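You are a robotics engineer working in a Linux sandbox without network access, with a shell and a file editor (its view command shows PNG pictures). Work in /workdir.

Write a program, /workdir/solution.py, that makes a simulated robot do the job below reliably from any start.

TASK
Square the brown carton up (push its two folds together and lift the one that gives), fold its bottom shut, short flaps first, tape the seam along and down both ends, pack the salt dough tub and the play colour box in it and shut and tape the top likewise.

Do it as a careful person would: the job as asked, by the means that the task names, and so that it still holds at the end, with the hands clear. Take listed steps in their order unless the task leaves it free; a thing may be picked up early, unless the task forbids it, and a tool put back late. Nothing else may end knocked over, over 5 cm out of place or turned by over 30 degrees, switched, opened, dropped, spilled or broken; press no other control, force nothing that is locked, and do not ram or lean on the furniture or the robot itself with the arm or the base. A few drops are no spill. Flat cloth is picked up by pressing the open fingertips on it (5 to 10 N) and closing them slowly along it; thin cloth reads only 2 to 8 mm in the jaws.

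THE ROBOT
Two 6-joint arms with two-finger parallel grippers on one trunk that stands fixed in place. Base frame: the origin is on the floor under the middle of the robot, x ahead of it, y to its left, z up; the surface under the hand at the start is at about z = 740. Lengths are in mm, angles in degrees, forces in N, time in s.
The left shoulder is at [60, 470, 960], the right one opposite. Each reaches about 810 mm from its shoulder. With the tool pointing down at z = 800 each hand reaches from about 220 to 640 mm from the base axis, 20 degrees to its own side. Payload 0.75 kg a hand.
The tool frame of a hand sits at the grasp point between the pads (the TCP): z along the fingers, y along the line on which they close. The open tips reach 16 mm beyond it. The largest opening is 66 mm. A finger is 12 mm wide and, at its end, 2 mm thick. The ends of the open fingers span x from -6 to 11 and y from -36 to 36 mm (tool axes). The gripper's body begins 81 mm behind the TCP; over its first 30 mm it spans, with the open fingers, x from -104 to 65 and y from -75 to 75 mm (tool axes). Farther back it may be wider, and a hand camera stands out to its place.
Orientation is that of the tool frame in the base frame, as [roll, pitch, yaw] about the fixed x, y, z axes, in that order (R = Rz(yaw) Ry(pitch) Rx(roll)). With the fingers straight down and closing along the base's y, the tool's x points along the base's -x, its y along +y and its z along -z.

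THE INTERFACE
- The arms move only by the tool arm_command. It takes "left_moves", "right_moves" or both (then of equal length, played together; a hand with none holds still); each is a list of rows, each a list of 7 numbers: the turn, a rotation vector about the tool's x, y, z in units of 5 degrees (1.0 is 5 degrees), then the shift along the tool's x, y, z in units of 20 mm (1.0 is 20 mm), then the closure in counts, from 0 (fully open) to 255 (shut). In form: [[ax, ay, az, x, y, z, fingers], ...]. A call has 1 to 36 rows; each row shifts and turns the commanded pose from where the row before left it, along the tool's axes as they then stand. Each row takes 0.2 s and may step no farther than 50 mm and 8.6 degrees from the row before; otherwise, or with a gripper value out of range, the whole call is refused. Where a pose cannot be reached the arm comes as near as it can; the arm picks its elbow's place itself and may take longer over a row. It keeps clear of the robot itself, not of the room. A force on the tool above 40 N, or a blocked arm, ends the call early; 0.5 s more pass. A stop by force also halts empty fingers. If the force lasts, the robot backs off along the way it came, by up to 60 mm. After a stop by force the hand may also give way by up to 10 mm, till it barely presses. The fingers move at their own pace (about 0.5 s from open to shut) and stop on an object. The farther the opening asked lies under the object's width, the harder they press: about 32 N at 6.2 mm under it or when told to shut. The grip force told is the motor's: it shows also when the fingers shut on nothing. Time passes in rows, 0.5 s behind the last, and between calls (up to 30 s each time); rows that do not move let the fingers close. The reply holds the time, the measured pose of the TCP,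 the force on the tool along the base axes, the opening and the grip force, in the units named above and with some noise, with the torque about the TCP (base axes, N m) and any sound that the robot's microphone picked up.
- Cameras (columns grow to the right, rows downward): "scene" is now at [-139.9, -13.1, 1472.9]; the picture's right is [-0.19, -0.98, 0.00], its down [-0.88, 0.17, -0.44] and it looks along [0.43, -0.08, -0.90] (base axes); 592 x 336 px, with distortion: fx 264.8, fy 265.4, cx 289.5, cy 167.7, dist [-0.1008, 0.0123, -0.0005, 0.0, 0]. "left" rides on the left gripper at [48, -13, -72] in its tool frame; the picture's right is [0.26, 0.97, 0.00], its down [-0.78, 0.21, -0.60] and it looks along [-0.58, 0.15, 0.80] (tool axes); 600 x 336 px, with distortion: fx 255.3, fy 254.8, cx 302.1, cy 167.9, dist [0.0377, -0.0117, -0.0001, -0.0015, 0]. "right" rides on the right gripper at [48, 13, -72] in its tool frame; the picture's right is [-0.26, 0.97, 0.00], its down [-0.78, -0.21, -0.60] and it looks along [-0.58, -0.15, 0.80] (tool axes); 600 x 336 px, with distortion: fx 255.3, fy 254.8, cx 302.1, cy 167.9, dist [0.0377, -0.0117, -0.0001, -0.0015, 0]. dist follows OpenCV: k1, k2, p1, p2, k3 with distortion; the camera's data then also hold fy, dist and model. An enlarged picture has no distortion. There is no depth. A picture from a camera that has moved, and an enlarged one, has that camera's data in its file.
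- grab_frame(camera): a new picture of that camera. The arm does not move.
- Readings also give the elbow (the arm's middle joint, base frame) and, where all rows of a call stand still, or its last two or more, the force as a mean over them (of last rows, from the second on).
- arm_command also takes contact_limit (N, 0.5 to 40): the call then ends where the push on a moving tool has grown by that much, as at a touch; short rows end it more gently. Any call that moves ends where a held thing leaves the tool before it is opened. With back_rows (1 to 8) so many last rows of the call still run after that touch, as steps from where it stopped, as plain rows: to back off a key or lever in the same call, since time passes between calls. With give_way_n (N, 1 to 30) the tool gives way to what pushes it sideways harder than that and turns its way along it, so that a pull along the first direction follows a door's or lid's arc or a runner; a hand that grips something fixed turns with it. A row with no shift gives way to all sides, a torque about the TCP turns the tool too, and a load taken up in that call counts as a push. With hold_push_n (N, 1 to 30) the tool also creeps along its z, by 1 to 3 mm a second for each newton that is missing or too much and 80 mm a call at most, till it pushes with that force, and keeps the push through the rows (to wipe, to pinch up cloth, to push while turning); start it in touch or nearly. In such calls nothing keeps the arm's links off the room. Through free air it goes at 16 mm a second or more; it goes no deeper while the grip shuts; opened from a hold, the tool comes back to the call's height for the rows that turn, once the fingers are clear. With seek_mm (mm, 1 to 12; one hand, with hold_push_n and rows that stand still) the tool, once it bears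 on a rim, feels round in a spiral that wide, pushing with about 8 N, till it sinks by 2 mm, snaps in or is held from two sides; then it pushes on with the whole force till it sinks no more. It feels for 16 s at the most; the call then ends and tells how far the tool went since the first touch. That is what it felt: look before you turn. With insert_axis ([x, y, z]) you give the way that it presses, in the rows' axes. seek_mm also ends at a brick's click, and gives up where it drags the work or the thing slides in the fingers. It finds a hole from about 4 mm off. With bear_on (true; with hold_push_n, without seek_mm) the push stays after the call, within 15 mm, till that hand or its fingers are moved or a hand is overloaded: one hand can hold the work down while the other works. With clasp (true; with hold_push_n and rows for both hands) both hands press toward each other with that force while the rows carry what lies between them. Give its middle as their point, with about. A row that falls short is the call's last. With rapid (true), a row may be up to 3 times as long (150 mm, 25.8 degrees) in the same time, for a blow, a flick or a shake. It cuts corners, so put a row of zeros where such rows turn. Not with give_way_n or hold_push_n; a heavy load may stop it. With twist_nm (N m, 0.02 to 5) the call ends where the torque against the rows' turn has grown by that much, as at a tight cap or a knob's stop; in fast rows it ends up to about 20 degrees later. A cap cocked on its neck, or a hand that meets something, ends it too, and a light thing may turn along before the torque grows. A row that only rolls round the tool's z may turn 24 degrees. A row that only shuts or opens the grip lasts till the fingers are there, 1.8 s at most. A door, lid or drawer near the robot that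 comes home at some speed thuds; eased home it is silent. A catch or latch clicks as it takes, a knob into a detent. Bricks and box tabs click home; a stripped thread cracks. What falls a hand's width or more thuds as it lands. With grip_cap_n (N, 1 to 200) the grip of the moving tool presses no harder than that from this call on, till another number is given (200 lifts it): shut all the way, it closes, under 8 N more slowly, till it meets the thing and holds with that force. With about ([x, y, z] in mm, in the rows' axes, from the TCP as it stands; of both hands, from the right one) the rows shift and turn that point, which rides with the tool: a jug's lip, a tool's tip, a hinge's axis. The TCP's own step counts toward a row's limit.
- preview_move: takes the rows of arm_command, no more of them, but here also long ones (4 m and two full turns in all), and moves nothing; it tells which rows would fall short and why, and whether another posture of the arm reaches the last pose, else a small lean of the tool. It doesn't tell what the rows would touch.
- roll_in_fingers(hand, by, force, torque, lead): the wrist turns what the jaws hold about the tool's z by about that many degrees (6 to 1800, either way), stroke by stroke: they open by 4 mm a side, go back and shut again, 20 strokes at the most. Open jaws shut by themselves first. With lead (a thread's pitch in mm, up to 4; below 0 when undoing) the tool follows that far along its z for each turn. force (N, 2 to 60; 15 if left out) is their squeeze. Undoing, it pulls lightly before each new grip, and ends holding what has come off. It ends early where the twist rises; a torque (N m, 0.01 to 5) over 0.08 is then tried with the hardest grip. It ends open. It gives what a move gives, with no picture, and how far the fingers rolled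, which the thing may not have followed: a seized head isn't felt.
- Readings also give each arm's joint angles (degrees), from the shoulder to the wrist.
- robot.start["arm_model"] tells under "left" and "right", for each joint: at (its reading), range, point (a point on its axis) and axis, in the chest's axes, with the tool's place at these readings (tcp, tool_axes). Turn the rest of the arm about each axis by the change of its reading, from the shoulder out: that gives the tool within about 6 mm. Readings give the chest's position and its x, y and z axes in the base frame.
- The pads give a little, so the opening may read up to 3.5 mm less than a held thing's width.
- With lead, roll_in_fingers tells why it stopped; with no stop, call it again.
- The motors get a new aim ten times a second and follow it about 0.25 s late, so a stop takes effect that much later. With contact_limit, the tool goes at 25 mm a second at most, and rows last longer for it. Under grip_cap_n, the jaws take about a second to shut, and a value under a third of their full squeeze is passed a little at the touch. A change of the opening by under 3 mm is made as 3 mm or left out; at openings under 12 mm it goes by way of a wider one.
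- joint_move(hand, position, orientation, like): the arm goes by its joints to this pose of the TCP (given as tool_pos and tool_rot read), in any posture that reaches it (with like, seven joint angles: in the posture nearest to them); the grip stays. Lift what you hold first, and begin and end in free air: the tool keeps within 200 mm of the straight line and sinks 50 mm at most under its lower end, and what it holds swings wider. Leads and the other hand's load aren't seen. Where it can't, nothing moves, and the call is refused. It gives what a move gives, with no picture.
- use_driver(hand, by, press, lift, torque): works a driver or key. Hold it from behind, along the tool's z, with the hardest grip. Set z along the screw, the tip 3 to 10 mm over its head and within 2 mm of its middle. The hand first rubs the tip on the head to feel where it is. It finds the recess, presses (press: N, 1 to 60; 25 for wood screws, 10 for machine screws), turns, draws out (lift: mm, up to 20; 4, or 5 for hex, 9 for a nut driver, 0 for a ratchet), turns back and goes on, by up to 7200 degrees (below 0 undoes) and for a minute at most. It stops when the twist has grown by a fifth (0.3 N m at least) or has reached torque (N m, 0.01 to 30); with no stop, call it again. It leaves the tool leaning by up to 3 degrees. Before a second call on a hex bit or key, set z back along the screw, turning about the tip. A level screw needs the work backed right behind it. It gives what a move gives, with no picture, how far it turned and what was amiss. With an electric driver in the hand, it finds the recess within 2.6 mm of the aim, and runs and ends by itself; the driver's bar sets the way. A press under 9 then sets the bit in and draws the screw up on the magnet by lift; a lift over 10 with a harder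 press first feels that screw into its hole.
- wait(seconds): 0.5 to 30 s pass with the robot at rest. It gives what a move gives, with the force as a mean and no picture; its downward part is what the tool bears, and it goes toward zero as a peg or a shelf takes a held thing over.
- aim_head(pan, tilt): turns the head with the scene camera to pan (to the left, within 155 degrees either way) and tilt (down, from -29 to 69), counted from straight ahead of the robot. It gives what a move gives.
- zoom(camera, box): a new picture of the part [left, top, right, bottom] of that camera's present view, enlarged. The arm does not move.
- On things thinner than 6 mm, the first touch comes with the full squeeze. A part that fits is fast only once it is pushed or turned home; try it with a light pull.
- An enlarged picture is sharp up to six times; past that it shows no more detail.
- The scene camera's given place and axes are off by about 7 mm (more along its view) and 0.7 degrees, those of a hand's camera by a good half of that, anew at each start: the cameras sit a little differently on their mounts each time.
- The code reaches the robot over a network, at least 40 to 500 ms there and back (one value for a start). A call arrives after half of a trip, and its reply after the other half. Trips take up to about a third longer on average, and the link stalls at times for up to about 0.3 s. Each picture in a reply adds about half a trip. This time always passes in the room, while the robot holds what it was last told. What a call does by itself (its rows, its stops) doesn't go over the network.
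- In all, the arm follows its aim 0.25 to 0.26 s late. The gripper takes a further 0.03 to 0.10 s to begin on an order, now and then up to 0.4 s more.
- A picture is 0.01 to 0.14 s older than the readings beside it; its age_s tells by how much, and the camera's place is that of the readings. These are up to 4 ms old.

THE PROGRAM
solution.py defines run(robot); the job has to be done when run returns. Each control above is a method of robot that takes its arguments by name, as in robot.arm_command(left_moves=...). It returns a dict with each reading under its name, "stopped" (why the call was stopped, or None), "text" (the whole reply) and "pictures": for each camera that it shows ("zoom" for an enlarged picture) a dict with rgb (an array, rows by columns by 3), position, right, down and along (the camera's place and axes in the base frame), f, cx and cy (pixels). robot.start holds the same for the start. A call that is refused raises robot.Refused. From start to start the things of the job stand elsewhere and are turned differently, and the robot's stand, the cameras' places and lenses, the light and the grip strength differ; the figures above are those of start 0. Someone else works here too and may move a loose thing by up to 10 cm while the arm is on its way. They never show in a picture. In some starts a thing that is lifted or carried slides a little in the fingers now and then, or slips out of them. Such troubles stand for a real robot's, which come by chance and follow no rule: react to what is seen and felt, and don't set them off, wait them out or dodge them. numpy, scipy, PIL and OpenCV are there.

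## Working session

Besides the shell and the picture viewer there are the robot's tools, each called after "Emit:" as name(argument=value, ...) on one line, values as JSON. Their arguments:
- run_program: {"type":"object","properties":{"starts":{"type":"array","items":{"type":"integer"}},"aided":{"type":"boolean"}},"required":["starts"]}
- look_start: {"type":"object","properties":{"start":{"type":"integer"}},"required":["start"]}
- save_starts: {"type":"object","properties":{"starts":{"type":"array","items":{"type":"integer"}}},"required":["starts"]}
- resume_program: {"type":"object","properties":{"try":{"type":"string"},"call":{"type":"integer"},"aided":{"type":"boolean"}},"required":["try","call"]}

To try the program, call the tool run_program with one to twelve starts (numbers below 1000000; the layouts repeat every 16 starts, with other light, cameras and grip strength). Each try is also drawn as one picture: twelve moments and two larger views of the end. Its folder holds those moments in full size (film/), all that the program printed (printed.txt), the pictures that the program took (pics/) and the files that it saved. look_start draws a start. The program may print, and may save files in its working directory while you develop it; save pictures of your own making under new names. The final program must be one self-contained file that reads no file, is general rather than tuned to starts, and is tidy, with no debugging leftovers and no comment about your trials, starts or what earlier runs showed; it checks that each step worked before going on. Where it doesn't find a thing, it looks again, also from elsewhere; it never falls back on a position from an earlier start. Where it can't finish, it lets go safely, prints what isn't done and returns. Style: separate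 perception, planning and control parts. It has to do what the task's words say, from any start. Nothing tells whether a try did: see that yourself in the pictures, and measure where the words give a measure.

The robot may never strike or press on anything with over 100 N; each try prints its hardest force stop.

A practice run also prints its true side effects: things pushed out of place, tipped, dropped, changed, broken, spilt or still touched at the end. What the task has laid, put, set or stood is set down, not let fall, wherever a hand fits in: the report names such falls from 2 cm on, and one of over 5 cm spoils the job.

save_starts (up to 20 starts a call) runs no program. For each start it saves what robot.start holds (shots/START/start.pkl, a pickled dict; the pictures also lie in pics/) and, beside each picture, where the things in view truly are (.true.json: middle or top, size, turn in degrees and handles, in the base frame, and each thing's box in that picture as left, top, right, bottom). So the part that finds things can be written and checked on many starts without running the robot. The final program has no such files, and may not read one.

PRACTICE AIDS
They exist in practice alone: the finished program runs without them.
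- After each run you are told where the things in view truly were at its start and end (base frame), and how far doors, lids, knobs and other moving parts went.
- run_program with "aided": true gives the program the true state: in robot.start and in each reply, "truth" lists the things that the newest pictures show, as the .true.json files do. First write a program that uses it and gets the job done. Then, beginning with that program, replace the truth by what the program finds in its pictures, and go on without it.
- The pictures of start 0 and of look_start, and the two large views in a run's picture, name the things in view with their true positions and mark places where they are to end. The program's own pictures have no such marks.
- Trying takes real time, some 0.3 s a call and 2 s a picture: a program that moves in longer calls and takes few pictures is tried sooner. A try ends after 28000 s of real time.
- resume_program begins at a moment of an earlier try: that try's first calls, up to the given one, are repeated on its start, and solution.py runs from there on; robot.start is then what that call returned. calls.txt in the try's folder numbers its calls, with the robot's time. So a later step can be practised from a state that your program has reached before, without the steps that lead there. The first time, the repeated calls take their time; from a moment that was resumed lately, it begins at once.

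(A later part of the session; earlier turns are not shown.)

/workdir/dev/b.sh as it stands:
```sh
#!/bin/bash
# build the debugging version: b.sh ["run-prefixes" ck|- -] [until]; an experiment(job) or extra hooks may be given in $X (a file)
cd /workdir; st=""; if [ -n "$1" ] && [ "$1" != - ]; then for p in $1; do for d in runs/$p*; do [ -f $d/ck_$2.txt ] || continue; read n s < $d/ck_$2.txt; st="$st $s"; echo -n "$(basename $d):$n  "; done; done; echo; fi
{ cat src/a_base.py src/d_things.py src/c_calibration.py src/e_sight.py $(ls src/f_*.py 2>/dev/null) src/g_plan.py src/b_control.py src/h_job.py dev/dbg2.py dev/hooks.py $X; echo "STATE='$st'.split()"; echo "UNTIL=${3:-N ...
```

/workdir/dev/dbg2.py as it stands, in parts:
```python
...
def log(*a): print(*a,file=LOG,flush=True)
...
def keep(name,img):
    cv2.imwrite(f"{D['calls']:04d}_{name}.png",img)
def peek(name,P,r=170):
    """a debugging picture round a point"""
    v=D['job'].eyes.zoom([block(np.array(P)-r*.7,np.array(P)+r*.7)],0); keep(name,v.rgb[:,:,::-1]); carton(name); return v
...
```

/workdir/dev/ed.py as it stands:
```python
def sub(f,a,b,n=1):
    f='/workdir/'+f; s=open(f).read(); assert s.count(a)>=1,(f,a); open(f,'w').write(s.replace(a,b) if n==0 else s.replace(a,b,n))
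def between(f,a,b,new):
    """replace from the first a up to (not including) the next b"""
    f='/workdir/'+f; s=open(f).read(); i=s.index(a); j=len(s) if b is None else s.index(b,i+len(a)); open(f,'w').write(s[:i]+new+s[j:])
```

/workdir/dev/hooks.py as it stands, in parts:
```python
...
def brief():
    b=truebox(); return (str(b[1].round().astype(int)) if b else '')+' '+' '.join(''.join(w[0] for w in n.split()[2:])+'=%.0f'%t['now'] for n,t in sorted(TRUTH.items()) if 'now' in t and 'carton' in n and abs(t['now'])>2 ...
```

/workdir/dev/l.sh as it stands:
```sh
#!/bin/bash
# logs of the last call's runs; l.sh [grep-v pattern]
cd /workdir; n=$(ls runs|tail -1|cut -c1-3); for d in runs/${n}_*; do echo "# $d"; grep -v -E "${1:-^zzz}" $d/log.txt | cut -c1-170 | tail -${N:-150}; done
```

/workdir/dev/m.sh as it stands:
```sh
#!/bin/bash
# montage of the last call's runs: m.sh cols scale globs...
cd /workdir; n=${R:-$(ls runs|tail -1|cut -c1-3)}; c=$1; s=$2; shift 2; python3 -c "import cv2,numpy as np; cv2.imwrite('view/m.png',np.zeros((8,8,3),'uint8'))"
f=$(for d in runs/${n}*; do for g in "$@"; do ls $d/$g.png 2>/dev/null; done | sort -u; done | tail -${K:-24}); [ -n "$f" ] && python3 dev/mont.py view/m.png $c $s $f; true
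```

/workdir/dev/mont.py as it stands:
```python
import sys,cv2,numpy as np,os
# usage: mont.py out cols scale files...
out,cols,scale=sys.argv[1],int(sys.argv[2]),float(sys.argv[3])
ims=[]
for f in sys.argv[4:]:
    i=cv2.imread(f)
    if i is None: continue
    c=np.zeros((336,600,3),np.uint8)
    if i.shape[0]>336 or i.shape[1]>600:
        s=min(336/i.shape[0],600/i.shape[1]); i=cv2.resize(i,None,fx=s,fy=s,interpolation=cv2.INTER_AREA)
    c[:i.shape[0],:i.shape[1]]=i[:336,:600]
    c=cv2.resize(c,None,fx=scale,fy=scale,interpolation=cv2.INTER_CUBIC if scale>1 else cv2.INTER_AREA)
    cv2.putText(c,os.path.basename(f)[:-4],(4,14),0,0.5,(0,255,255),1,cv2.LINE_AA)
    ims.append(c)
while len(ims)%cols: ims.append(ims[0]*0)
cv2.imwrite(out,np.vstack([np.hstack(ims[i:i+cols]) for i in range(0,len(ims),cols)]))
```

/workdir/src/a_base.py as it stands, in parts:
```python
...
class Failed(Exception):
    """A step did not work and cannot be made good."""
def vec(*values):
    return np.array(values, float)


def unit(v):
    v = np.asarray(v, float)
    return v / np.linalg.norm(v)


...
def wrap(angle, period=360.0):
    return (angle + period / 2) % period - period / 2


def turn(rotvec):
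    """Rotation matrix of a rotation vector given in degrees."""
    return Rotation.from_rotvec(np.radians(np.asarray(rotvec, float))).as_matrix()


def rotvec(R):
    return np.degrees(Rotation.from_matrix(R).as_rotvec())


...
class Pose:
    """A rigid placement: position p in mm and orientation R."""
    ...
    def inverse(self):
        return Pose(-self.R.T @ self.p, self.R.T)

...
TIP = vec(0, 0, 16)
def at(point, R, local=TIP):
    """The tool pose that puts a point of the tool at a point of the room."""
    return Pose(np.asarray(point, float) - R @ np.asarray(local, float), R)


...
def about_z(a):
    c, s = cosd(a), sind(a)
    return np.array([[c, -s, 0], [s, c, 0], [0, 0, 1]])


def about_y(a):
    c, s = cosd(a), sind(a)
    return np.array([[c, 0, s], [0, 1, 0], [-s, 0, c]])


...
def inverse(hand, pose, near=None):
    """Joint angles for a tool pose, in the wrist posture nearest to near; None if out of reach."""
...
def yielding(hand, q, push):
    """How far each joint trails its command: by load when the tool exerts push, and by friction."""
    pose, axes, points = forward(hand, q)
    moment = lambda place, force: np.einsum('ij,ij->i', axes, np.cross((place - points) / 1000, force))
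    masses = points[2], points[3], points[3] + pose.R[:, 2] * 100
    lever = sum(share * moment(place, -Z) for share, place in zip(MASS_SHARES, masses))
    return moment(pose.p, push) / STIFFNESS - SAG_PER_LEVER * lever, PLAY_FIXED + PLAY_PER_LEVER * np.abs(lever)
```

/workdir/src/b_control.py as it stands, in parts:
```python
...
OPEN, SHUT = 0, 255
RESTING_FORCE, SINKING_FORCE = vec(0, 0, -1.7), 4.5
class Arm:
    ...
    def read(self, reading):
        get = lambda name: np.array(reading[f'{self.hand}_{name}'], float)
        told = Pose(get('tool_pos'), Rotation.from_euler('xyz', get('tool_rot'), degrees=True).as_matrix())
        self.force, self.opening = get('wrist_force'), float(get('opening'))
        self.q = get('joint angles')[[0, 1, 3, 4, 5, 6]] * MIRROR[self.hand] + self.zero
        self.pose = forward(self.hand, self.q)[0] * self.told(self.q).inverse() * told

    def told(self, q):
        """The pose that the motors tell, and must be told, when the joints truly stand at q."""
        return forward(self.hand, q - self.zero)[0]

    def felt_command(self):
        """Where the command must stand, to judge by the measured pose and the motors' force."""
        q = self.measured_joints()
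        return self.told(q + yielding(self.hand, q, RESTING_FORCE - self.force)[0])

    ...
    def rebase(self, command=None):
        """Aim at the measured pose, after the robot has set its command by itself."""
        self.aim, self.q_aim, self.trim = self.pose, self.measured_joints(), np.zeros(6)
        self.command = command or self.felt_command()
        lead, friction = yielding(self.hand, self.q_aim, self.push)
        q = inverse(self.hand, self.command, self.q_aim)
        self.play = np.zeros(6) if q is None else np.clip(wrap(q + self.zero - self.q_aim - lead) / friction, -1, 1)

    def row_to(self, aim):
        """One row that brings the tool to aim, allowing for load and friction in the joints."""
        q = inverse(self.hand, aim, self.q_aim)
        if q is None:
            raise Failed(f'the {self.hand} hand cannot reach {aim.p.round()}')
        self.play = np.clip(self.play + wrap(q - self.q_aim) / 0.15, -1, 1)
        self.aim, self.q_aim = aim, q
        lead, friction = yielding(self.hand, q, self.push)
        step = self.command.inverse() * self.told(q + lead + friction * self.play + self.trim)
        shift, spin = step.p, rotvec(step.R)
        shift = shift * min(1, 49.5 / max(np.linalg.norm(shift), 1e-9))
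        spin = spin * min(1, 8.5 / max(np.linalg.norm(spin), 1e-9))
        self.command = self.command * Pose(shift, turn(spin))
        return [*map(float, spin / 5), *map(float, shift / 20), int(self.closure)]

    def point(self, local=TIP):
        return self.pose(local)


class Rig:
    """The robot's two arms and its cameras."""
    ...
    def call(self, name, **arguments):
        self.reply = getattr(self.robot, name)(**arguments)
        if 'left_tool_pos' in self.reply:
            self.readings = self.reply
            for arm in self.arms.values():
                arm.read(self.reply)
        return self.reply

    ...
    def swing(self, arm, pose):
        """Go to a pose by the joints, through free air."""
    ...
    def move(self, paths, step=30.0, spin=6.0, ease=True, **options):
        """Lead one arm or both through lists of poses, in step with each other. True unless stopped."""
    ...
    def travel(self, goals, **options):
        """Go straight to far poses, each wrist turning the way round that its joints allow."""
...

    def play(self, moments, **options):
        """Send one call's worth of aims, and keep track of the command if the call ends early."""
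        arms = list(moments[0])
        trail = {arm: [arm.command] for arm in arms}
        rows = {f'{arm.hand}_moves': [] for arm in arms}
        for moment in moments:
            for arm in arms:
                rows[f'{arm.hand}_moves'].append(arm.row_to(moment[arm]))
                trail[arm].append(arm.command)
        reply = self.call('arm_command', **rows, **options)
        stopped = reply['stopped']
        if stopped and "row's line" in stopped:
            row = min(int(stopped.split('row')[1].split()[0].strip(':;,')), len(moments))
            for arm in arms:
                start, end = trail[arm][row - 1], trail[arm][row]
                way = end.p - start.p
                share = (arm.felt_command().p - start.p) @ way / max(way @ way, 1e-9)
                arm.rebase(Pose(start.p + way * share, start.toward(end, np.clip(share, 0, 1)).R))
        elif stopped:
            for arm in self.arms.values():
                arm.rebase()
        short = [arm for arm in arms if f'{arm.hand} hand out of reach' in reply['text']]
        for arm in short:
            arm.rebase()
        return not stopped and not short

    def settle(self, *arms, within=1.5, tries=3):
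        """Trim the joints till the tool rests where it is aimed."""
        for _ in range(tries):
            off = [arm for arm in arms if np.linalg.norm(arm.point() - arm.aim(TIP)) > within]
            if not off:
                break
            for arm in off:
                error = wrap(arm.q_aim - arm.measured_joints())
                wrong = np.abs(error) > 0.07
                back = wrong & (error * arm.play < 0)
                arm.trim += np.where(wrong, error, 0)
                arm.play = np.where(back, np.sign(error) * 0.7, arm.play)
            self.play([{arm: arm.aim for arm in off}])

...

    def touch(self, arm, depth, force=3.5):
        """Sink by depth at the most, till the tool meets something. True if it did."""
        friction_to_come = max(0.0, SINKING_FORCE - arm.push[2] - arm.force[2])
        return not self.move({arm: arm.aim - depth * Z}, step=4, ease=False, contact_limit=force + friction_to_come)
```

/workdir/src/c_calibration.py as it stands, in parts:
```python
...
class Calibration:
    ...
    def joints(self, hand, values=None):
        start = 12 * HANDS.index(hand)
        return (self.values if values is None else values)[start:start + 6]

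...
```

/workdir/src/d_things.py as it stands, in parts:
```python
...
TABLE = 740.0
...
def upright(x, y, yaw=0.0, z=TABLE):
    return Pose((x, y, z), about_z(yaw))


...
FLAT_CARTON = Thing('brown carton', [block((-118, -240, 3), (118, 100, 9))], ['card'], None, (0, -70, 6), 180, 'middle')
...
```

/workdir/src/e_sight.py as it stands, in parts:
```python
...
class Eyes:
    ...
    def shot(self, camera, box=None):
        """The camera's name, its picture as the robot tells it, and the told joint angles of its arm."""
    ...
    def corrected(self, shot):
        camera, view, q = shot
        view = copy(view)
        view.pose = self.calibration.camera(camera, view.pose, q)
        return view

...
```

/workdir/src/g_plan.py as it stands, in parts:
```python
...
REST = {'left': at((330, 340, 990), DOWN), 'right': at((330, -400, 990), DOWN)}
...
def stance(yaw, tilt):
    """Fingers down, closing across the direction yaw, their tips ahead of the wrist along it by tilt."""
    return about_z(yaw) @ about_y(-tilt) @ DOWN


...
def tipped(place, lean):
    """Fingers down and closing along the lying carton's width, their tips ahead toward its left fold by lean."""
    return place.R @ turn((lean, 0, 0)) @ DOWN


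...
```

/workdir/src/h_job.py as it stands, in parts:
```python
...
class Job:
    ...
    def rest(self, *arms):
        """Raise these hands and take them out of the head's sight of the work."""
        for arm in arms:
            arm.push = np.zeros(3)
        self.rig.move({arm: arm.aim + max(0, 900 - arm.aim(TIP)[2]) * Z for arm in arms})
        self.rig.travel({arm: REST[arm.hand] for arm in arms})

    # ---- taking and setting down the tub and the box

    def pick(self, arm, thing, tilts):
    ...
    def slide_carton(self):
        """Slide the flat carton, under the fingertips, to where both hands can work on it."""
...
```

Emit:
resume_program(try="075_start0", call=107, aided=true)

```text
start 0: the program ran to its end; ended at 213 s after 20 calls; force stops 0; side effects: none; picture: runs/080_start0/film.png
truly, at the start (base frame, mm): brown carton middle [472.0, -96.0, 742.0], turned -92.0 degrees; salt dough tub middle [300.0, 72.0, 771.0], turned 142.0 degrees; brown carton inside top [430.0, -95.0, 813.0], turned -92.0 degrees; play colour box middle [466.0, 128.0, 765.0], turned -179.0 degrees; brown carton back bottom flap middle [384.0, -233.0, 751.0], turned to 0.0 degrees (shut 90.0, open 0.0); brown carton front bottom flap middle [388.0, -93.0, 742.0], turned to 0.0 degrees (shut 90.0, open 0.0); brown carton left bottom flap middle [393.0, -63.0, 748.0], turned to 0.0 degrees (shut 90.0, open 0.0); brown carton back wall middle [468.0, -236.0, 751.0], turned to 178.0 degrees (shut 90.0, open 0.0); brown carton left wall middle [473.0, -66.0, 748.0], turned to 2.0 degrees (shut 90.0, open 0.0); noodle die middle [328.0, 350.0, 747.0], turned 90.0 degrees; pin cap middle [423.0, 350.0, 749.0], turned 90.0 degrees; brown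 carton back top flap middle [551.0, -238.0, 751.0], turned to 0.0 degrees (shut 90.0, open 0.0); brown carton left top flap middle [552.0, -68.0, 748.0], turned to 0.0 degrees (shut 90.0, open 0.0); brown carton front top flap middle [555.0, -98.0, 742.0], turned to 0.0 degrees (shut 90.0, open 0.0); press piston middle [528.0, 345.0, 777.0], turned 90.0 degrees; red tape gun middle [436.0, -430.0, 769.0], turned 5.0 degrees
truly, at the end (base frame, mm): brown carton middle [412.0, -57.0, 742.0], turned -90.0 degrees; salt dough tub middle [353.0, 254.0, 771.0], turned 163.0 degrees; brown carton inside top [370.0, -56.0, 813.0], turned -90.0 degrees; play colour box middle [467.0, 242.0, 765.0], turned 136.0 degrees; brown carton right wall middle [411.0, -227.0, 744.0], turned to 2.0 degrees (shut 90.0, open 0.0); brown carton right bottom flap middle [331.0, -226.0, 744.0], turned to 0.0 degrees (shut 90.0, open 0.0); brown carton left wall middle [412.0, -26.0, 748.0], turned to 2.0 degrees (shut 90.0, open 0.0); red tape gun middle [436.0, -430.0, 769.0], turned 5.0 degrees; brown carton back wall middle [411.0, -196.0, 751.0], turned to 178.0 degrees (shut 90.0, open 0.0); brown carton left bottom flap middle [332.0, -26.0, 748.0], turned to 0.0 degrees (shut 90.0, open 0.0); brown carton left top flap middle [492.0, -27.0, 748.0], turned to 0.0 degrees (shut 90.0, open 0.0); brown carton back bottom flap middle [327.0, -196.0, 751.0], turned to 0.0 degrees (shut 90.0, open 0.0); brown carton front bottom flap middle [328.0, -56.0, 742.0], turned to 0.1 degrees (shut 90.0, open 0.0); brown carton front top flap middle [495.0, -57.0, 742.0], turned to 0.0 degrees (shut 90.0, open 0.0); brown carton back top flap middle [495.0, -197.0, 751.0], turned to 0.0 degrees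 (shut 90.0, open 0.0); pin cap middle [423.0, 350.0, 749.0], turned 90.0 degrees
truly, parts that move: brown carton back bottom flap turns from 90 (shut) to 0 (open) degrees: 0 at the start, 0 to 0 on the way, 0 at the end; brown carton front bottom flap turns from 90 (shut) to 0 (open) degrees: 0 at the start, 0 to 0.1 on the way, 0.1 at the end; brown carton left bottom flap turns from 90 (shut) to 0 (open) degrees: 0 at the start, 0 to 0 on the way, 0 at the end; brown carton back wall turns from 90 (shut) to 0 (open) degrees: 178 at the start, 178 to 178 on the way, 178 at the end; brown carton left wall turns from 90 (shut) to 0 (open) degrees: 2 at the start, 2 to 2 on the way, 2 at the end; brown carton back top flap turns from 90 (shut) to 0 (open) degrees: 0 at the start, 0 to 0 on the way, 0 at the end; brown carton left top flap turns from 90 (shut) to 0 (open) degrees: 0 at the start, 0 to 0 on the way, 0 at the end; brown carton front top flap turns from 90 (shut) to 0 (open) degrees: 0 at the start, 0 to 0 on the way, 0 at the end
```

```bash
cd /workdir && dev/l.sh "changed by as"
```

```text
# runs/080_start0
109 before l [402.1  76.5 759.4] err [-0.2 -0.5 -0.6] F [-4.9  3.8  4.8] op 0.0
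    cmd [423.2  88.4 782.9] felt [426.8  93.6 783.3]
    cmd [423.5  88.6 768.3] felt [423.8  90.4 768.4] told [418.5  93.9 757.3] F [-0.8  0.8  0.1]
    play [-1.   0.1 -0.5  1.  -1.  -1. ]
ose now lies on the row's line, as far along as the tool got
112 after l [401.9  77.7 759. ] err [-0.4  0.7 -1. ] F [-4.7  3.9  3.9] op 0.0
    cmd [423.5  88.6 768.5] felt [424.9  91.7 768.5] told [418.9  95.1 756.9] F [-1.1  0.9 -0.2]
    play [-1.   0.2 -1.   1.  -1.  -1. ]
115 after l [401.9  78.  759.4] err [-0.4  1.  -0.6] F [-4.6  5.   4.1] op 0.0
    cmd [423.5  88.6 767.3] felt [425.   91.5 767.4] told [419.8  94.5 757.2] F [-1.1  1.   1.1]
    play [-1.   0.3 -0.5  1.  -1.  -1. ]
118 after l [401.6  77.5 760.6] err [-0.7  0.5  0.6] F [-4.5  4.4  4.3] op 0.0
118 before r [ 371.5 -324.3  759.3] err [ 3.9 -0.8 -0.7] F [0.7 0.7 0. ] op 0.0
    cmd [ 375.1 -323.7  776.1] felt [ 383.4 -326.1  779.6]
    cmd [ 374.6 -324.3  758.6] felt [ 385.6 -323.5  762.1] told [ 380.3 -326.5  756.4] F [-1.7 -1.7  1.5]
    play [ 1.   0.2  1.  -1.   1.   1. ]
121 after r [ 375.1 -324.1  761.7] err [ 7.5 -0.6  1.7] F [2.4 0.5 4.2] op 0.0
    cmd [ 374.4 -324.3  759.1] felt [ 384.6 -326.   762.1] told [ 381.4 -327.5  756.7] F [ 2.   0.7 -2.7]
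    play [ 1.   0.1  1.  -1.   1.   1. ]
124 after r [ 375.2 -324.   764.6] err [ 7.6 -0.5  4.6] F [ 1.7 -0.1  2.4] op 0.0
    cmd [ 374.6 -324.3  758.6] felt [ 383.9 -326.7  761.3] told [ 379.4 -327.9  756.5] F [-1.  -0.3  1.9]
    play [ 1.   0.3  1.  -1.   0.6  1. ]
127 after r [ 374.7 -324.8  761.6] err [ 7.1 -1.3  1.6] F [-1.1 -0.6  4. ] op 0.0
DONE 213.1
```

```bash
cd /workdir
python3 - <<'E'
exec(open('/workdir/dev/ed.py').read())
between('src/b_control.py','    def row_to(self','    def point(self','''    def row_to(self, aim):
        """One row that brings the tool to aim, allowing for load and friction in the joints."""
        q = inverse(self.hand, aim, self.q_aim)
        if q is None:
            raise Failed(f'the {self.hand} hand cannot reach {aim.p.round()}')
        self.play = np.clip(self.play + wrap(q - self.q_aim) / 0.15, -1, 1)
        self.aim, self.q_aim = aim, q
        lead, friction = yielding(self.hand, q, self.push)
        return self.row(self.told(q + lead + friction * self.play + self.trim))

    def row(self, command):
        """The row that takes the command there, or as far that way as a row may go."""
        step = self.command.inverse() * command
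        shift, spin = step.p, rotvec(step.R)
        shift = shift * min(1, 49.5 / max(np.linalg.norm(shift), 1e-9))
        spin = spin * min(1, 8.5 / max(np.linalg.norm(spin), 1e-9))
        self.command = self.command * Pose(shift, turn(spin))
        return [*map(float, spin / 5), *map(float, shift / 20), int(self.closure)]

''')
between('src/b_control.py','    def play(self','    def settle(','''    def play(self, moments, **options):
        """Send one call's worth of aims. True unless the call ended early or fell short."""
        rows = {f'{arm.hand}_moves': [arm.row_to(moment[arm]) for moment in moments] for arm in moments[0]}
        reply = self.call('arm_command', **rows, **options)
        short = [arm for arm in moments[0] if f'{arm.hand} hand out of reach' in reply['text']]
        for arm in self.arms.values() if reply['stopped'] and "row's line" not in reply['stopped'] else ():
            arm.rebase()
        for arm in moments[0] if reply['stopped'] else short:
            arm.rebase()
        return not reply['stopped'] and not short

    def resync(self, arm):
        """In free air, tell the arm its command anew if a stop has left that uncertain."""
        if arm.unsure:
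            self.swing(arm, arm.aim)

''')
between('src/b_control.py','    def touch(self',None,'''    def touch(self, arm, depth, force=3.5):
        """Sink straight down, by depth at the most, till the tool meets something. True if it did."""
        friction_to_come = max(0.0, SINKING_FORCE - arm.push[2] - arm.force[2])
        rows = [arm.row(arm.command - 4 * Z) for _ in range(int(np.ceil(depth / 4)))]
        stopped = self.call('arm_command', **{f'{arm.hand}_moves': rows}, contact_limit=force + friction_to_come)['stopped']
        if not stopped:
            arm.rebase(arm.command)
        elif "row's line" in stopped:
            arm.rebase(arm.command + (arm.felt_command().p - arm.command.p) * Z)
        else:
            arm.rebase()
        arm.unsure = True
        return bool(stopped)
''')
sub('src/b_control.py',"        self.command = command or self.felt_command()\n","        self.command, self.unsure = command or self.felt_command(), command is None\n")
sub('src/h_job.py',"        self.rig.travel({arm: REST[arm.hand] for arm in arms})\n","        self.rig.travel({arm: REST[arm.hand] for arm in arms})\n        for arm in arms:\n            self.rig.resync(arm)\n")
E
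cat > /tmp/x.py <<'E'
def experiment(job):
    rig,left,right=job.rig,job.left,job.right
    OUT=vec(0,-33,16)
    for (lt,lh,ro,rt,rh,F) in ((42,0,1,12,6,14),(42,0,1,25,6,14),(42,3,1,12,4,14),(42,0,0,12,0,14),(42,0,0,12,0,24),(42,0,0,12,6,14),(42,0,0,0,0,14),(42,0,0,27,0,14),(55,0,0,12,0,14),(42,3,0,35,6,14)):
        t=TRUTH['brown carton']; place=upright(t['centre'][0]-7,t['centre'][1]-1,t['yaw']+90)
        left.closure=SHUT; right.closure=OPEN if ro else SHUT; K=OUT if ro else TIP
        prop,lifter=tipped(place,-lt),tipped(place,rt)
        rig.travel({left: at(place(0,125,60),prop), right: at(place(0,-258,60),lifter,K)}); rig.swing(left,left.aim); rig.swing(right,right.aim)
        rig.move({left: at(place(0,117,20),prop), right: at(place(0,-258,20),lifter,K)})
        rig.touch(left,40); rig.touch(right,40)
        zl,zr=left.point()[2]-TABLE,right.point(K)[2]-TABLE
        left.push=-3*Z*(lh==0); right.push=-3*Z*(rh==0)
        rig.move({left: at(place(0,99,zl+lh),prop), right:[at(place(0,-258,zr+rh),lifter,K),at(place(0,-240,zr+rh),lifter,K)]},step=8)
        left.push=left.push*1.5+place.R@vec(0,-F,0); right.push=right.push+place.R@vec(0,F,0)
        rig.move({left:[left.aim]*2,right:[right.aim]*2})
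        s=f'{(lt,lh,ro,rt,rh,F)} h {left.point()[2]-TABLE-zl:.1f} {right.point(K)[2]-TABLE-zr:.1f} y {place.inverse()(left.point())[1]:.0f} {place.inverse()(right.point(K))[1]:.0f}:'
        base=right.aim
        for h in (8,16,24,36,50,70,90,110):
            right.push=place.R@vec(0,F,F*h/340)
            rig.move({right:base+h*Z+place.R@Y*h*h/680,left:left.aim},step=6)
            lw=TRUTH['brown carton left wall']['now']; s+=f" {right.point(K)[2]-TABLE-zr:.0f}/{TRUTH['brown carton']['tilt']}/{lw:.0f}"
            if lw>7: break
        log(s)
        left.push=-2*Z; right.push=place.R@Y*2; rig.move({right:base-place.R@Y*3,left:left.aim},step=10)
        left.push=right.push=0*Z
        rig.move({left:left.aim+place.R@vec(0,20,5),right:right.aim+place.R@vec(0,-25,5)})
        rig.move({left:left.aim+50*Z,right:right.aim+50*Z}); log('    ',brief())
E
X=/tmp/x.py dev/b.sh 075_start0 4
```

```text
075_start0:107  
```

Emit:
resume_program(try="075_start0", call=107, aided=true)

```text
start 0: the program ran to its end; ended at 482 s after 184 calls; force stops 2, the hardest at 40 N; side effects: none; picture: runs/081_start0/film.png
truly, at the start (base frame, mm): brown carton middle [472.0, -96.0, 742.0], turned -92.0 degrees; salt dough tub middle [300.0, 72.0, 771.0], turned 142.0 degrees; brown carton inside top [430.0, -95.0, 813.0], turned -92.0 degrees; play colour box middle [466.0, 128.0, 765.0], turned -179.0 degrees; brown carton back bottom flap middle [384.0, -233.0, 751.0], turned to 0.0 degrees (shut 90.0, open 0.0); brown carton front bottom flap middle [388.0, -93.0, 742.0], turned to 0.0 degrees (shut 90.0, open 0.0); brown carton left bottom flap middle [393.0, -63.0, 748.0], turned to 0.0 degrees (shut 90.0, open 0.0); brown carton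 back wall middle [468.0, -236.0, 751.0], turned to 178.0 degrees (shut 90.0, open 0.0); brown carton left wall middle [473.0, -66.0, 748.0], turned to 2.0 degrees (shut 90.0, open 0.0); noodle die middle [328.0, 350.0, 747.0], turned 90.0 degrees; pin cap middle [423.0, 350.0, 749.0], turned 90.0 degrees; brown carton back top flap middle [551.0, -238.0, 751.0], turned to 0.0 degrees (shut 90.0, open 0.0); brown carton left top flap middle [552.0, -68.0, 748.0], turned to 0.0 degrees (shut 90.0, open 0.0); brown carton front top flap middle [555.0, -98.0, 742.0], turned to 0.0 degrees (shut 90.0, open 0.0); press piston middle [528.0, 345.0, 777.0], turned 90.0 degrees; red tape gun middle [436.0, -430.0, 769.0], turned 5.0 degrees
truly, at the end (base frame, mm): brown carton middle [392.0, -49.0, 742.0], turned -86.0 degrees; salt dough tub middle [353.0, 254.0, 771.0], turned 163.0 degrees; brown carton inside top [350.0, -52.0, 813.0], turned -86.0 degrees; play colour box middle [467.0, 242.0, 765.0], turned 136.0 degrees; brown carton right wall middle [403.0, -219.0, 744.0], turned to 2.0 degrees (shut 90.0, open 0.0); brown carton right bottom flap middle [323.0, -224.0, 744.0], turned to 0.4 degrees (shut 90.0, open 0.0); brown carton back wall middle [401.0, -189.0, 751.0], turned to 178.0 degrees (shut 90.0, open 0.0); brown carton left wall middle [390.0, -19.0, 748.0], turned to 2.0 degrees (shut 90.0, open 0.0); red tape gun middle [438.0, -430.0, 769.0], turned 5.0 degrees; brown carton back bottom flap middle [317.0, -194.0, 751.0], turned to -0.2 degrees (shut 90.0, open 0.0); brown carton left top flap middle [470.0, -14.0, 748.0], turned to 0.1 degrees (shut 90.0, open 0.0); brown carton back top flap middle [484.0, -184.0, 750.0], turned to 0.3 degrees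 (shut 90.0, open 0.0); brown carton left bottom flap middle [310.0, -24.0, 748.0], turned to 0.0 degrees (shut 90.0, open 0.0); brown carton front top flap middle [476.0, -44.0, 742.0], turned to 0.1 degrees (shut 90.0, open 0.0); brown carton front bottom flap middle [308.0, -55.0, 742.0], turned to 0.4 degrees (shut 90.0, open 0.0); pin cap middle [423.0, 350.0, 749.0], turned 90.0 degrees
truly, parts that move: brown carton back bottom flap turns from 90 (shut) to 0 (open) degrees: 0 at the start, -0.4 to 0.1 on the way, -0.2 at the end; brown carton front bottom flap turns from 90 (shut) to 0 (open) degrees: 0 at the start, 0 to 0.4 on the way, 0.4 at the end; brown carton left bottom flap turns from 90 (shut) to 0 (open) degrees: 0 at the start, 0 to 0.1 on the way, 0 at the end; brown carton back wall turns from 90 (shut) to 0 (open) degrees: 178 at the start, 171.2 to 178 on the way, 178 at the end; brown carton left wall turns from 90 (shut) to 0 (open) degrees: 2 at the start, 2 to 8.8 on the way, 2 at the end; brown carton back top flap turns from 90 (shut) to 0 (open) degrees: 0 at the start, 0 to 0.3 on the way, 0.3 at the end; brown carton left top flap turns from 90 (shut) to 0 (open) degrees: 0 at the start, 0 to 0.1 on the way, 0.1 at the end; brown carton front top flap turns from 90 (shut) to 0 (open) degrees: 0 at the start, 0 to 0.1 on the way, 0.1 at the end
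```

```bash
cd /workdir && dev/l.sh "changed by as"
```

```text
# runs/081_start0
(42, 0, 1, 12, 6, 14) h 0.2 4.7 y 102 -238: 12/1/2 21/3/2 30/4/2 42/6/2 58/9/2 79/13/2 100/16/2 122/20/2
     [409 -58   0] 
(42, 0, 1, 25, 6, 14) h -0.1 4.6 y 102 -238: 12/1/2 21/3/2 31/4/2 42/6/2 57/9/2 79/13/2 102/17/2 122/20/2
     [406 -60   0] 
(42, 3, 1, 12, 4, 14) h 2.5 6.2 y 97 -242: 15/1/2 23/0/9
     [406 -63   0] 
   ! 166 None stopped in row 2 (left hand): the force on the tool passed its limit at 40 N (the readings are from after the stop); the commanded
(42, 0, 0, 12, 0, 14) h 0.3 -0.1 y 96 -247: 8/1/2 15/2/2 25/4/2 39/6/2 54/9/2 75/13/2 97/17/2 117/20/2
     [406 -66   0] 
   ! 185 None stopped in row 2 (right hand): the force on the tool passed its limit at 40 N (the readings are from after the stop); the commande
(42, 0, 0, 12, 0, 24) h 0.1 0.3 y 99 -247: 9/1/2 17/3/2 25/4/2 39/7/2 55/9/2 77/13/2 100/17/2 122/21/2
     [407 -53   1] 
(42, 0, 0, 12, 6, 14) h 0.3 5.2 y 103 -239: 13/1/2 22/3/2 31/4/2 43/6/2 58/9/2 80/13/2 101/16/2 123/20/2
     [404 -52   1] 
(42, 0, 0, 0, 0, 14) h -0.1 -0.3 y 104 -242: 7/1/2 19/3/2 26/4/2 40/7/2 55/9/2 77/13/2 98/17/2 119/21/2
     [403 -52   2] 
(42, 0, 0, 27, 0, 14) h -0.1 -0.9 y 104 -237: 9/1/2 16/3/2 24/4/2 38/6/2 52/9/2 73/12/2 95/16/2 116/20/2
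     [402 -52   1] 
(55, 0, 0, 12, 0, 14) h 1.7 1.1 y 79 -219: 13/0/2 22/0/2 31/0/2 41/0/2 57/0/2 77/0/2 98/0/2 117/0/2
     [400 -26   0] 
(42, 3, 0, 35, 6, 14) h 1.4 5.3 y 100 -239: 13/1/2 22/2/2 31/4/2 43/0/2 59/0/2 81/0/2 101/0/2 123/0/2
     [392 -49   4] 
DONE 482.3
```

```bash
cd /workdir && cat > /tmp/x.py <<'E'
def experiment(job):
    rig,left,right=job.rig,job.left,job.right
    OUT=vec(0,-33,16)
    V=[(42,lh,0,12,0) for lh in (1.5,3,4.5)]+[(42,3,0,0,0),(42,0,1,12,7),(42,0,1,12,9),(42,0,1,12,11),(42,3,1,12,0),(42,3,1,12,7),(42,3,1,12,9),(42,1.5,1,12,7),(42,4.5,1,12,7),(42,0,0,38,7),(42,3,0,38,7),(30,0,0,12,0),(30,3,0,12,0),(20,0,0,12,0),(20,0,1,12,8)]
    for (lt,lh,ro,rt,rh) in V:
        F=14
        t=TRUTH['brown carton']; place=upright(t['centre'][0]-7,t['centre'][1]-1,t['yaw']+90)
        left.closure=SHUT; right.closure=OPEN if ro else SHUT; K=OUT if ro else TIP
        prop,lifter=tipped(place,-lt),tipped(place,rt)
        rig.travel({left: at(place(0,125,60),prop), right: at(place(0,-255,60),lifter,K)}); rig.swing(left,left.aim); rig.swing(right,right.aim)
        rig.move({left: at(place(0,115,20),prop), right: at(place(0,-255,20),lifter,K)})
        rig.touch(left,40); rig.touch(right,40)
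        zl,zr=left.point()[2]-TABLE,right.point(K)[2]-TABLE
        left.push=-3*Z*(lh==0); right.push=-3*Z*(rh==0)
        rig.move({left: [at(place(0,115,zl+lh),prop),at(place(0,106,zl+lh),prop)], right:[at(place(0,-255,zr+rh),lifter,K),at(place(0,-248,zr+rh),lifter,K)]},step=8)
        rig.settle(*[a for a,h in((left,lh),(right,rh)) if h],within=.7)
        s=f'{(lt,lh,ro,rt,rh)} h {left.point()[2]-TABLE-zl:.1f} {right.point(K)[2]-TABLE-zr:.1f}'
        rig.move({left: at(place(0,99,zl+lh),prop), right:at(place(0,-240,zr+rh),lifter,K)},step=8)
        left.push=left.push+place.R@vec(0,-F,0); right.push=right.push+place.R@vec(0,F,0)
        rig.move({left:[left.aim]*2,right:[right.aim]*2})
        s+=f' / {left.point()[2]-TABLE-zl:.1f} {right.point(K)[2]-TABLE-zr:.1f} y {place.inverse()(left.point())[1]:.0f} {place.inverse()(right.point(K))[1]:.0f}:'
        base=right.aim
        for h in (0,6,12,18,26,36):
            right.push=place.R@vec(0,F,F*h/340)
            rig.move({right:base+h*Z+place.R@Y*h*h/680,left:left.aim},step=6)
            lw=TRUTH['brown carton left wall']['now']; s+=f" {right.point(K)[2]-TABLE-zr:.0f}/{TRUTH['brown carton']['tilt']}/{lw:.0f}"
            if lw>5: break
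        left.push=0*Z; right.push=0*Z; rig.move({right:[right.aim-place.R@Y*6,base-place.R@Y*10+3*Z],left:left.aim+place.R@vec(0,8,3)},step=10)
        rig.move({left:left.aim+50*Z,right:right.aim+50*Z}); log(s,'  ',brief())
E
X=/tmp/x.py dev/b.sh 075_start0 4
```

```text
075_start0:107  
```

Emit:
resume_program(try="075_start0", call=107, aided=true)

```text
start 0: the program ran to its end; ended at 661 s after 336 calls; force stops 2, the hardest at 40 N; side effects: none; picture: runs/082_start0/film.png
truly, at the start (base frame, mm): brown carton middle [472.0, -96.0, 742.0], turned -92.0 degrees; salt dough tub middle [300.0, 72.0, 771.0], turned 142.0 degrees; brown carton inside top [430.0, -95.0, 813.0], turned -92.0 degrees; play colour box middle [466.0, 128.0, 765.0], turned -179.0 degrees; brown carton back bottom flap middle [384.0, -233.0, 751.0], turned to 0.0 degrees (shut 90.0, open 0.0); brown carton front bottom flap middle [388.0, -93.0, 742.0], turned to 0.0 degrees (shut 90.0, open 0.0); brown carton left bottom flap middle [393.0, -63.0, 748.0], turned to 0.0 degrees (shut 90.0, open 0.0); brown carton back wall middle [468.0, -236.0, 751.0], turned to 178.0 degrees (shut 90.0, open 0.0); brown carton left wall middle [473.0, -66.0, 748.0], turned to 2.0 degrees (shut 90.0, open 0.0); noodle die middle [328.0, 350.0, 747.0], turned 90.0 degrees; pin cap middle [423.0, 350.0, 749.0], turned 90.0 degrees; brown carton back top flap middle [551.0, -238.0, 751.0], turned to 0.0 degrees (shut 90.0, open 0.0); brown carton left top flap middle [552.0, -68.0, 748.0], turned to 0.0 degrees (shut 90.0, open 0.0); brown carton front top flap middle [555.0, -98.0, 742.0], turned to 0.0 degrees (shut 90.0, open 0.0); press piston middle [528.0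, 345.0, 777.0], turned 90.0 degrees; red tape gun middle [436.0, -430.0, 769.0], turned 5.0 degrees
truly, at the end (base frame, mm): brown carton middle [360.0, 52.0, 742.0], turned -85.0 degrees; salt dough tub middle [302.0, 241.0, 766.0], turned -112.0 degrees; brown carton inside top [318.0, 48.0, 813.0], turned -85.0 degrees; play colour box middle [467.0, 242.0, 765.0], turned 136.0 degrees; brown carton left wall middle [357.0, 82.0, 748.0], turned to 2.0 degrees (shut 90.0, open 0.0); brown carton back wall middle [373.0, -88.0, 751.0], turned to 178.0 degrees (shut 90.0, open 0.0); brown carton left top flap middle [437.0, 89.0, 748.0], turned to 0.2 degrees (shut 90.0, open 0.0); brown carton left bottom flap middle [278.0, 74.0, 748.0], turned to 0.2 degrees (shut 90.0, open 0.0); brown carton back top flap middle [456.0, -80.0, 750.0], turned to 0.4 degrees (shut 90.0, open 0.0); brown carton back bottom flap middle [289.0, -95.0, 750.0], turned to 0.5 degrees (shut 90.0, open 0.0); brown carton front top flap middle [443.0, 59.0, 742.0], turned to 0.1 degrees (shut 90.0, open 0.0); brown carton front bottom flap middle [276.0, 44.0, 742.0], turned to 0.0 degrees (shut 90.0, open 0.0); noodle die middle [328.0, 350.0, 747.0], turned 90.0 degrees; pin cap middle [423.0, 350.0, 749.0], turned 90.0 degrees; press piston middle [528.0, 345.0, 777.0], turned 90.0 degrees; red tape gun middle [436.0, -430.0, 769.0], turned 5.0 degrees
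truly, parts that move: brown carton back bottom flap turns from 90 (shut) to 0 (open) degrees: 0 at the start, 0 to 0.5 on the way, 0.5 at the end; brown carton front bottom flap turns from 90 (shut) to 0 (open) degrees: 0 at the start, 0 to 0.2 on the way, 0 at the end; brown carton left bottom flap turns from 90 (shut) to 0 (open) degrees: 0 at the start, 0 to 0.2 on the way, 0.2 at the end; brown carton back wall turns from 90 (shut) to 0 (open) degrees: 178 at the start, 172.4 to 178 on the way, 178 at the end; brown carton left wall turns from 90 (shut) to 0 (open) degrees: 2 at the start, 2 to 7.6 on the way, 2 at the end; brown carton back top flap turns from 90 (shut) to 0 (open) degrees: 0 at the start, 0 to 0.4 on the way, 0.4 at the end; brown carton left top flap turns from 90 (shut) to 0 (open) degrees: 0 at the start, 0 to 0.2 on the way, 0.2 at the end; brown carton front top flap turns from 90 (shut) to 0 (open) degrees: 0 at the start, -0.1 to 0.2 on the way, 0.1 at the end
```

```bash
cd /workdir && dev/l.sh "changed by as"
```

```text
# runs/082_start0
(42, 1.5, 0, 12, 0) h 1.6 -0.3 / 3.3 -0.3 y 92 -250: 0/0/2 6/1/2 12/2/2 18/3/2 25/4/2 37/6/2    [409 -57   2] 
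(42, 3, 0, 12, 0) h 5.5 -0.2 / 8.3 0.0 y 82 -238: 0/0/2 6/1/2 13/2/2 20/3/2 27/5/2 36/6/2    [411 -15   0] 
(42, 4.5, 0, 12, 0) h 6.5 -0.4 / 5.7 1.1 y 92 -251: 1/0/2 12/2/2 18/3/2 24/4/2 32/5/2 42/7/2    [408 -19   1] 
(42, 3, 0, 0, 0) h 4.8 -0.4 / 2.2 0.1 y 100 -246: 0/0/2 7/0/5 14/0/8    [406 -16   2] 
(42, 0, 1, 12, 7) h -0.2 6.8 / 0.1 7.5 y 102 -238: 7/0/2 14/0/4 21/0/6    [402 -14   3] 
(42, 0, 1, 12, 9) h -0.4 9.7 / -0.2 10.4 y 102 -238: 10/0/2 15/1/2 23/2/2 29/3/2 37/5/2 49/6/2    [400 -14   4] 
(42, 0, 1, 12, 11) h -0.4 12.3 / 2.0 14.4 y 81 -215: 14/0/2 24/0/2 30/0/2 37/0/2 44/0/2 53/0/2    [399 -33   6] 
(42, 3, 1, 12, 0) h 3.6 -0.3 / 6.1 -0.1 y 91 -247: 0/0/2 10/0/2 17/0/2 22/0/2 30/0/2 41/0/2    [399  19   3] 
(42, 3, 1, 12, 7) h 3.6 7.5 / 3.9 9.3 y 97 -241: 9/0/2 20/0/2 26/0/2 31/0/2 39/0/2 50/0/2    [394  41   3] 
(42, 3, 1, 12, 9) h 4.0 8.2 / 5.2 9.6 y 98 -241: 9/0/2 13/1/2 21/2/2 28/3/2 36/4/2 46/6/2    [390  40   3] 
(42, 1.5, 1, 12, 7) h 0.1 7.7 / 0.2 8.0 y 100 -239: 8/1/2 14/0/2 19/1/2 27/2/2 35/4/2 45/6/2    [385  42   4] 
(42, 4.5, 1, 12, 7) h 5.7 7.3 / 3.3 8.6 y 99 -241: 9/0/2 16/0/5 22/0/7    [381  41   5] 
(42, 0, 0, 38, 7) h -0.2 6.7 / 0.1 7.7 y 106 -235: 8/0/2 13/1/2 19/2/2 26/3/2 33/4/2 44/6/2    [366  50   0] 
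(42, 3, 0, 38, 7) h 2.9 6.0 / 3.1 7.1 y 101 -240: 7/0/2 15/0/5 20/0/7    [362  51   1] 
   ! 379 None stopped in row 1 (right hand): the force on the tool passed its limit at 40 N (the readings are from after the stop); the commande
(30, 0, 0, 12, 0) h -0.4 -0.2 / 0.9 0.6 y 102 -243: 1/0/2 12/2/2 17/3/2 22/4/2 33/6/2 44/7/2    [364  53   2] 
   ! 397 None stopped in row 1 (right hand): the force on the tool passed its limit at 40 N (the readings are from after the stop); the commande
(30, 3, 0, 12, 0) h 2.8 -0.3 / 3.0 0.4 y 94 -250: 0/0/2 9/1/2 15/2/2 21/3/2 31/5/2 41/7/2    [362  48   4] 
(20, 0, 0, 12, 0) h -0.2 -0.2 / 1.0 -0.4 y 97 -247: -0/0/2 2/0/2 8/1/2 16/3/2 24/4/2 36/6/2    [362  50   5] 
(20, 0, 1, 12, 8) h -0.4 9.2 / -0.1 10.1 y 105 -236: 10/0/2 18/1/2 24/2/2 30/3/2 38/5/2 49/7/2    [360  52   5] 
DONE 660.9
```

```bash
cd /workdir && cat > /tmp/x.py <<'E'
def experiment(job):
    rig=job.rig; place=job.places[FLAT_CARTON]
    for n,p in (('a',(-85,95,5)),('c',(-85,-235,5))): peek(n,place(p),20)
    for arm,p,yaw in ((job.left,(-80,100,5),-90),(job.right,(-80,-240,5),90)):
        cam=vec(48,-13 if arm is job.left else 13,-72); R=stance(yaw,0)@about_y(10)
        rig.travel({arm:at(place(p)-R@unit((-.58,0,.8))*150,R,cam)})
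        keep(arm.hand,job.eyes.corrected(job.eyes.shot(arm.hand,(190,100,410,224))).rgb[:,:,::-1])
E
X=/tmp/x.py dev/b.sh 075_start0 4
```

```text
075_start0:107  
```

Emit:
resume_program(try="075_start0", call=107)

```text
start 0: the program ran to its end; ended at 189 s after 6 calls; force stops 0; side effects: none; picture: runs/083_start0/film.png
truly, at the start (base frame, mm): brown carton middle [472.0, -96.0, 742.0], turned -92.0 degrees; salt dough tub middle [300.0, 72.0, 771.0], turned 142.0 degrees; brown carton inside top [430.0, -95.0, 813.0], turned -92.0 degrees; play colour box middle [466.0, 128.0, 765.0], turned -179.0 degrees; brown carton back bottom flap middle [384.0, -233.0, 751.0], turned to 0.0 degrees (shut 90.0, open 0.0); brown carton front bottom flap middle [388.0, -93.0, 742.0], turned to 0.0 degrees (shut 90.0, open 0.0); brown carton left bottom flap middle [393.0, -63.0, 748.0], turned to 0.0 degrees (shut 90.0, open 0.0); brown carton back wall middle [468.0, -236.0, 751.0], turned to 178.0 degrees (shut 90.0, open 0.0); brown carton left wall middle [473.0, -66.0, 748.0], turned to 2.0 degrees (shut 90.0, open 0.0); noodle die middle [328.0, 350.0, 747.0], turned 90.0 degrees; pin cap middle [423.0, 350.0, 749.0], turned 90.0 degrees; brown carton back top flap middle [551.0, -238.0, 751.0], turned to 0.0 degrees (shut 90.0, open 0.0); brown carton left top flap middle [552.0, -68.0, 748.0], turned to 0.0 degrees (shut 90.0, open 0.0); brown carton front top flap middle [555.0, -98.0, 742.0], turned to 0.0 degrees (shut 90.0, open 0.0); press piston middle [528.0, 345.0, 777.0], turned 90.0 degrees; red tape gun middle [436.0, -430.0, 769.0], turned 5.0 degrees
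truly, at the end (base frame, mm): brown carton middle [412.0, -57.0, 742.0], turned -90.0 degrees; salt dough tub middle [353.0, 254.0, 771.0], turned 163.0 degrees; brown carton inside top [370.0, -56.0, 813.0], turned -90.0 degrees; play colour box middle [467.0, 242.0, 765.0], turned 136.0 degrees; brown carton left bottom flap middle [332.0, -26.0, 748.0], turned to 0.0 degrees (shut 90.0, open 0.0); brown carton right bottom flap middle [331.0, -226.0, 744.0], turned to 0.0 degrees (shut 90.0, open 0.0); brown carton right wall middle [411.0, -227.0, 744.0], turned to 2.0 degrees (shut 90.0, open 0.0); brown carton left wall middle [412.0, -26.0, 748.0], turned to 2.0 degrees (shut 90.0, open 0.0); brown carton front bottom flap middle [328.0, -56.0, 742.0], turned to 0.1 degrees (shut 90.0, open 0.0); red tape gun middle [436.0, -430.0, 769.0], turned 5.0 degrees; brown carton back bottom flap middle [327.0, -196.0, 751.0], turned to 0.0 degrees (shut 90.0, open 0.0); brown carton back wall middle [411.0, -196.0, 751.0], turned to 178.0 degrees (shut 90.0, open 0.0); brown carton left top flap middle [492.0, -27.0, 748.0], turned to 0.0 degrees (shut 90.0, open 0.0); brown carton back top flap middle [495.0, -197.0, 751.0], turned to 0.0 degrees (shut 90.0, open 0.0); brown carton front top flap middle [495.0, -57.0, 742.0], turned to 0.0 degrees (shut 90.0, open 0.0); noodle die middle [328.0, 350.0, 747.0], turned 90.0 degrees
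truly, parts that move: brown carton back bottom flap turns from 90 (shut) to 0 (open) degrees: 0 at the start, 0 to 0 on the way, 0 at the end; brown carton front bottom flap turns from 90 (shut) to 0 (open) degrees: 0 at the start, 0 to 0.1 on the way, 0.1 at the end; brown carton left bottom flap turns from 90 (shut) to 0 (open) degrees: 0 at the start, 0 to 0 on the way, 0 at the end; brown carton back wall turns from 90 (shut) to 0 (open) degrees: 178 at the start, 178 to 178 on the way, 178 at the end; brown carton left wall turns from 90 (shut) to 0 (open) degrees: 2 at the start, 2 to 2 on the way, 2 at the end; brown carton back top flap turns from 90 (shut) to 0 (open) degrees: 0 at the start, 0 to 0 on the way, 0 at the end; brown carton left top flap turns from 90 (shut) to 0 (open) degrees: 0 at the start, 0 to 0 on the way, 0 at the end; brown carton front top flap turns from 90 (shut) to 0 (open) degrees: 0 at the start, 0 to 0 on the way, 0 at the end
```

```bash
cd /workdir && dev/l.sh "changed by as"; dev/m.sh 2 1 "0*"
```

```text
# runs/083_start0
   T a ([412.0, -57.0, 742.0], -90.0, 0) lw=2
   T c ([412.0, -57.0, 742.0], -90.0, 0) lw=2
DONE 188.3
```

View /workdir/view/m.png

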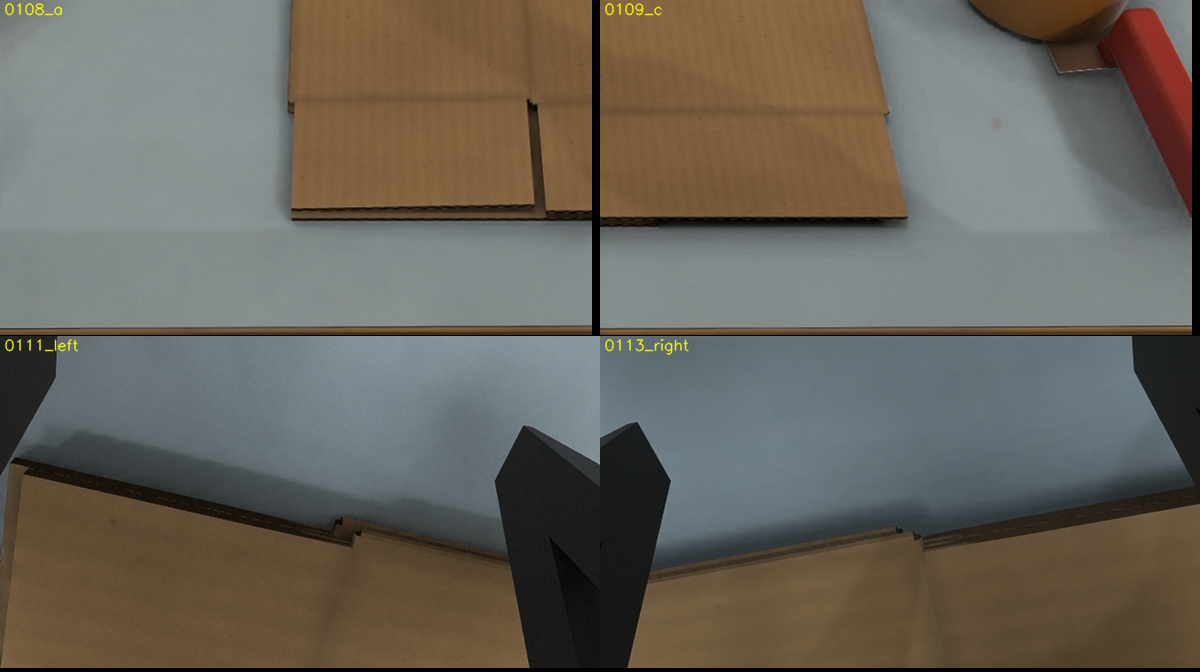

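```bash
cd /workdir
cat > /tmp/x.py <<'E'
def experiment(job):
    rig,left,right=job.rig,job.left,job.right
    OUT=vec(0,-33,16)
    V=[(lt,sp,ro,rt,0) for lt,sp in ((42,0),(42,12),(42,25),(42,45),(22,90),(30,90),(30,45)) for ro,rt in((0,-3),(1,12))]
    for (lt,sp,ro,rt,rh) in V:
        F=14
        t=TRUTH['brown carton']
        if abs(t['centre'][1]+57)>25 or abs(t['yaw']+90)>6: job.rest(left,right); job.slide_carton(); t=TRUTH['brown carton']
        place=upright(t['centre'][0]-7,t['centre'][1]-1,t['yaw']+90)
        left.closure=SHUT; right.closure=OPEN if ro else SHUT; K=OUT if ro else TIP
        prop,lifter=tipped(place,-lt)@about_z(sp),tipped(place,rt)
        rig.travel({left: at(place(0,125,60),prop), right: at(place(0,-255,60),lifter,K)}); rig.swing(left,left.aim); rig.swing(right,right.aim)
        rig.move({left: at(place(0,117,22),prop), right: at(place(0,-255,20),lifter,K)})
        rig.touch(left,40); rig.touch(right,40)
        zl,zr=left.point()[2]-TABLE,right.point(K)[2]-TABLE
        left.push=-5*Z; right.push=-3*Z*(rh==0)
        s=f'{(lt,sp,ro,rt,rh)} z {zl:.1f} {zr:.1f}'
        rig.move({left: at(place(0,100,zl),prop), right:at(place(0,-241,zr+rh),lifter,K)},step=8)
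        left.push=left.push+place.R@vec(0,-F,0); right.push=right.push+place.R@vec(0,F,0)
        rig.move({left:[left.aim]*2,right:[right.aim]*2})
        s+=f' / {left.point()[2]-TABLE-zl:.1f} {right.point(K)[2]-TABLE-zr:.1f} y {place.inverse()(left.point())[1]:.0f} {place.inverse()(right.point(K))[1]:.0f}:'
        base=right.aim
        for h in (0,6,12,18,26,36):
            right.push=place.R@vec(0,F,F*h/340)
            rig.move({right:base+h*Z+place.R@Y*h*h/680,left:left.aim},step=6)
            lw=TRUTH['brown carton left wall']['now']; s+=f" {right.point(K)[2]-TABLE-zr:.0f}/{TRUTH['brown carton']['tilt']}/{lw:.0f}"
            if lw>5: break
        left.push=0*Z; right.push=0*Z; rig.move({right:[right.aim-place.R@Y*6,base-place.R@Y*10+8*Z],left:left.aim+place.R@vec(0,8,5)},step=10)
        rig.move({left:left.aim+50*Z,right:right.aim+50*Z}); log(s,'  ',brief())
E
X=/tmp/x.py dev/b.sh 075_start0 4
```

```text
075_start0:107  
```

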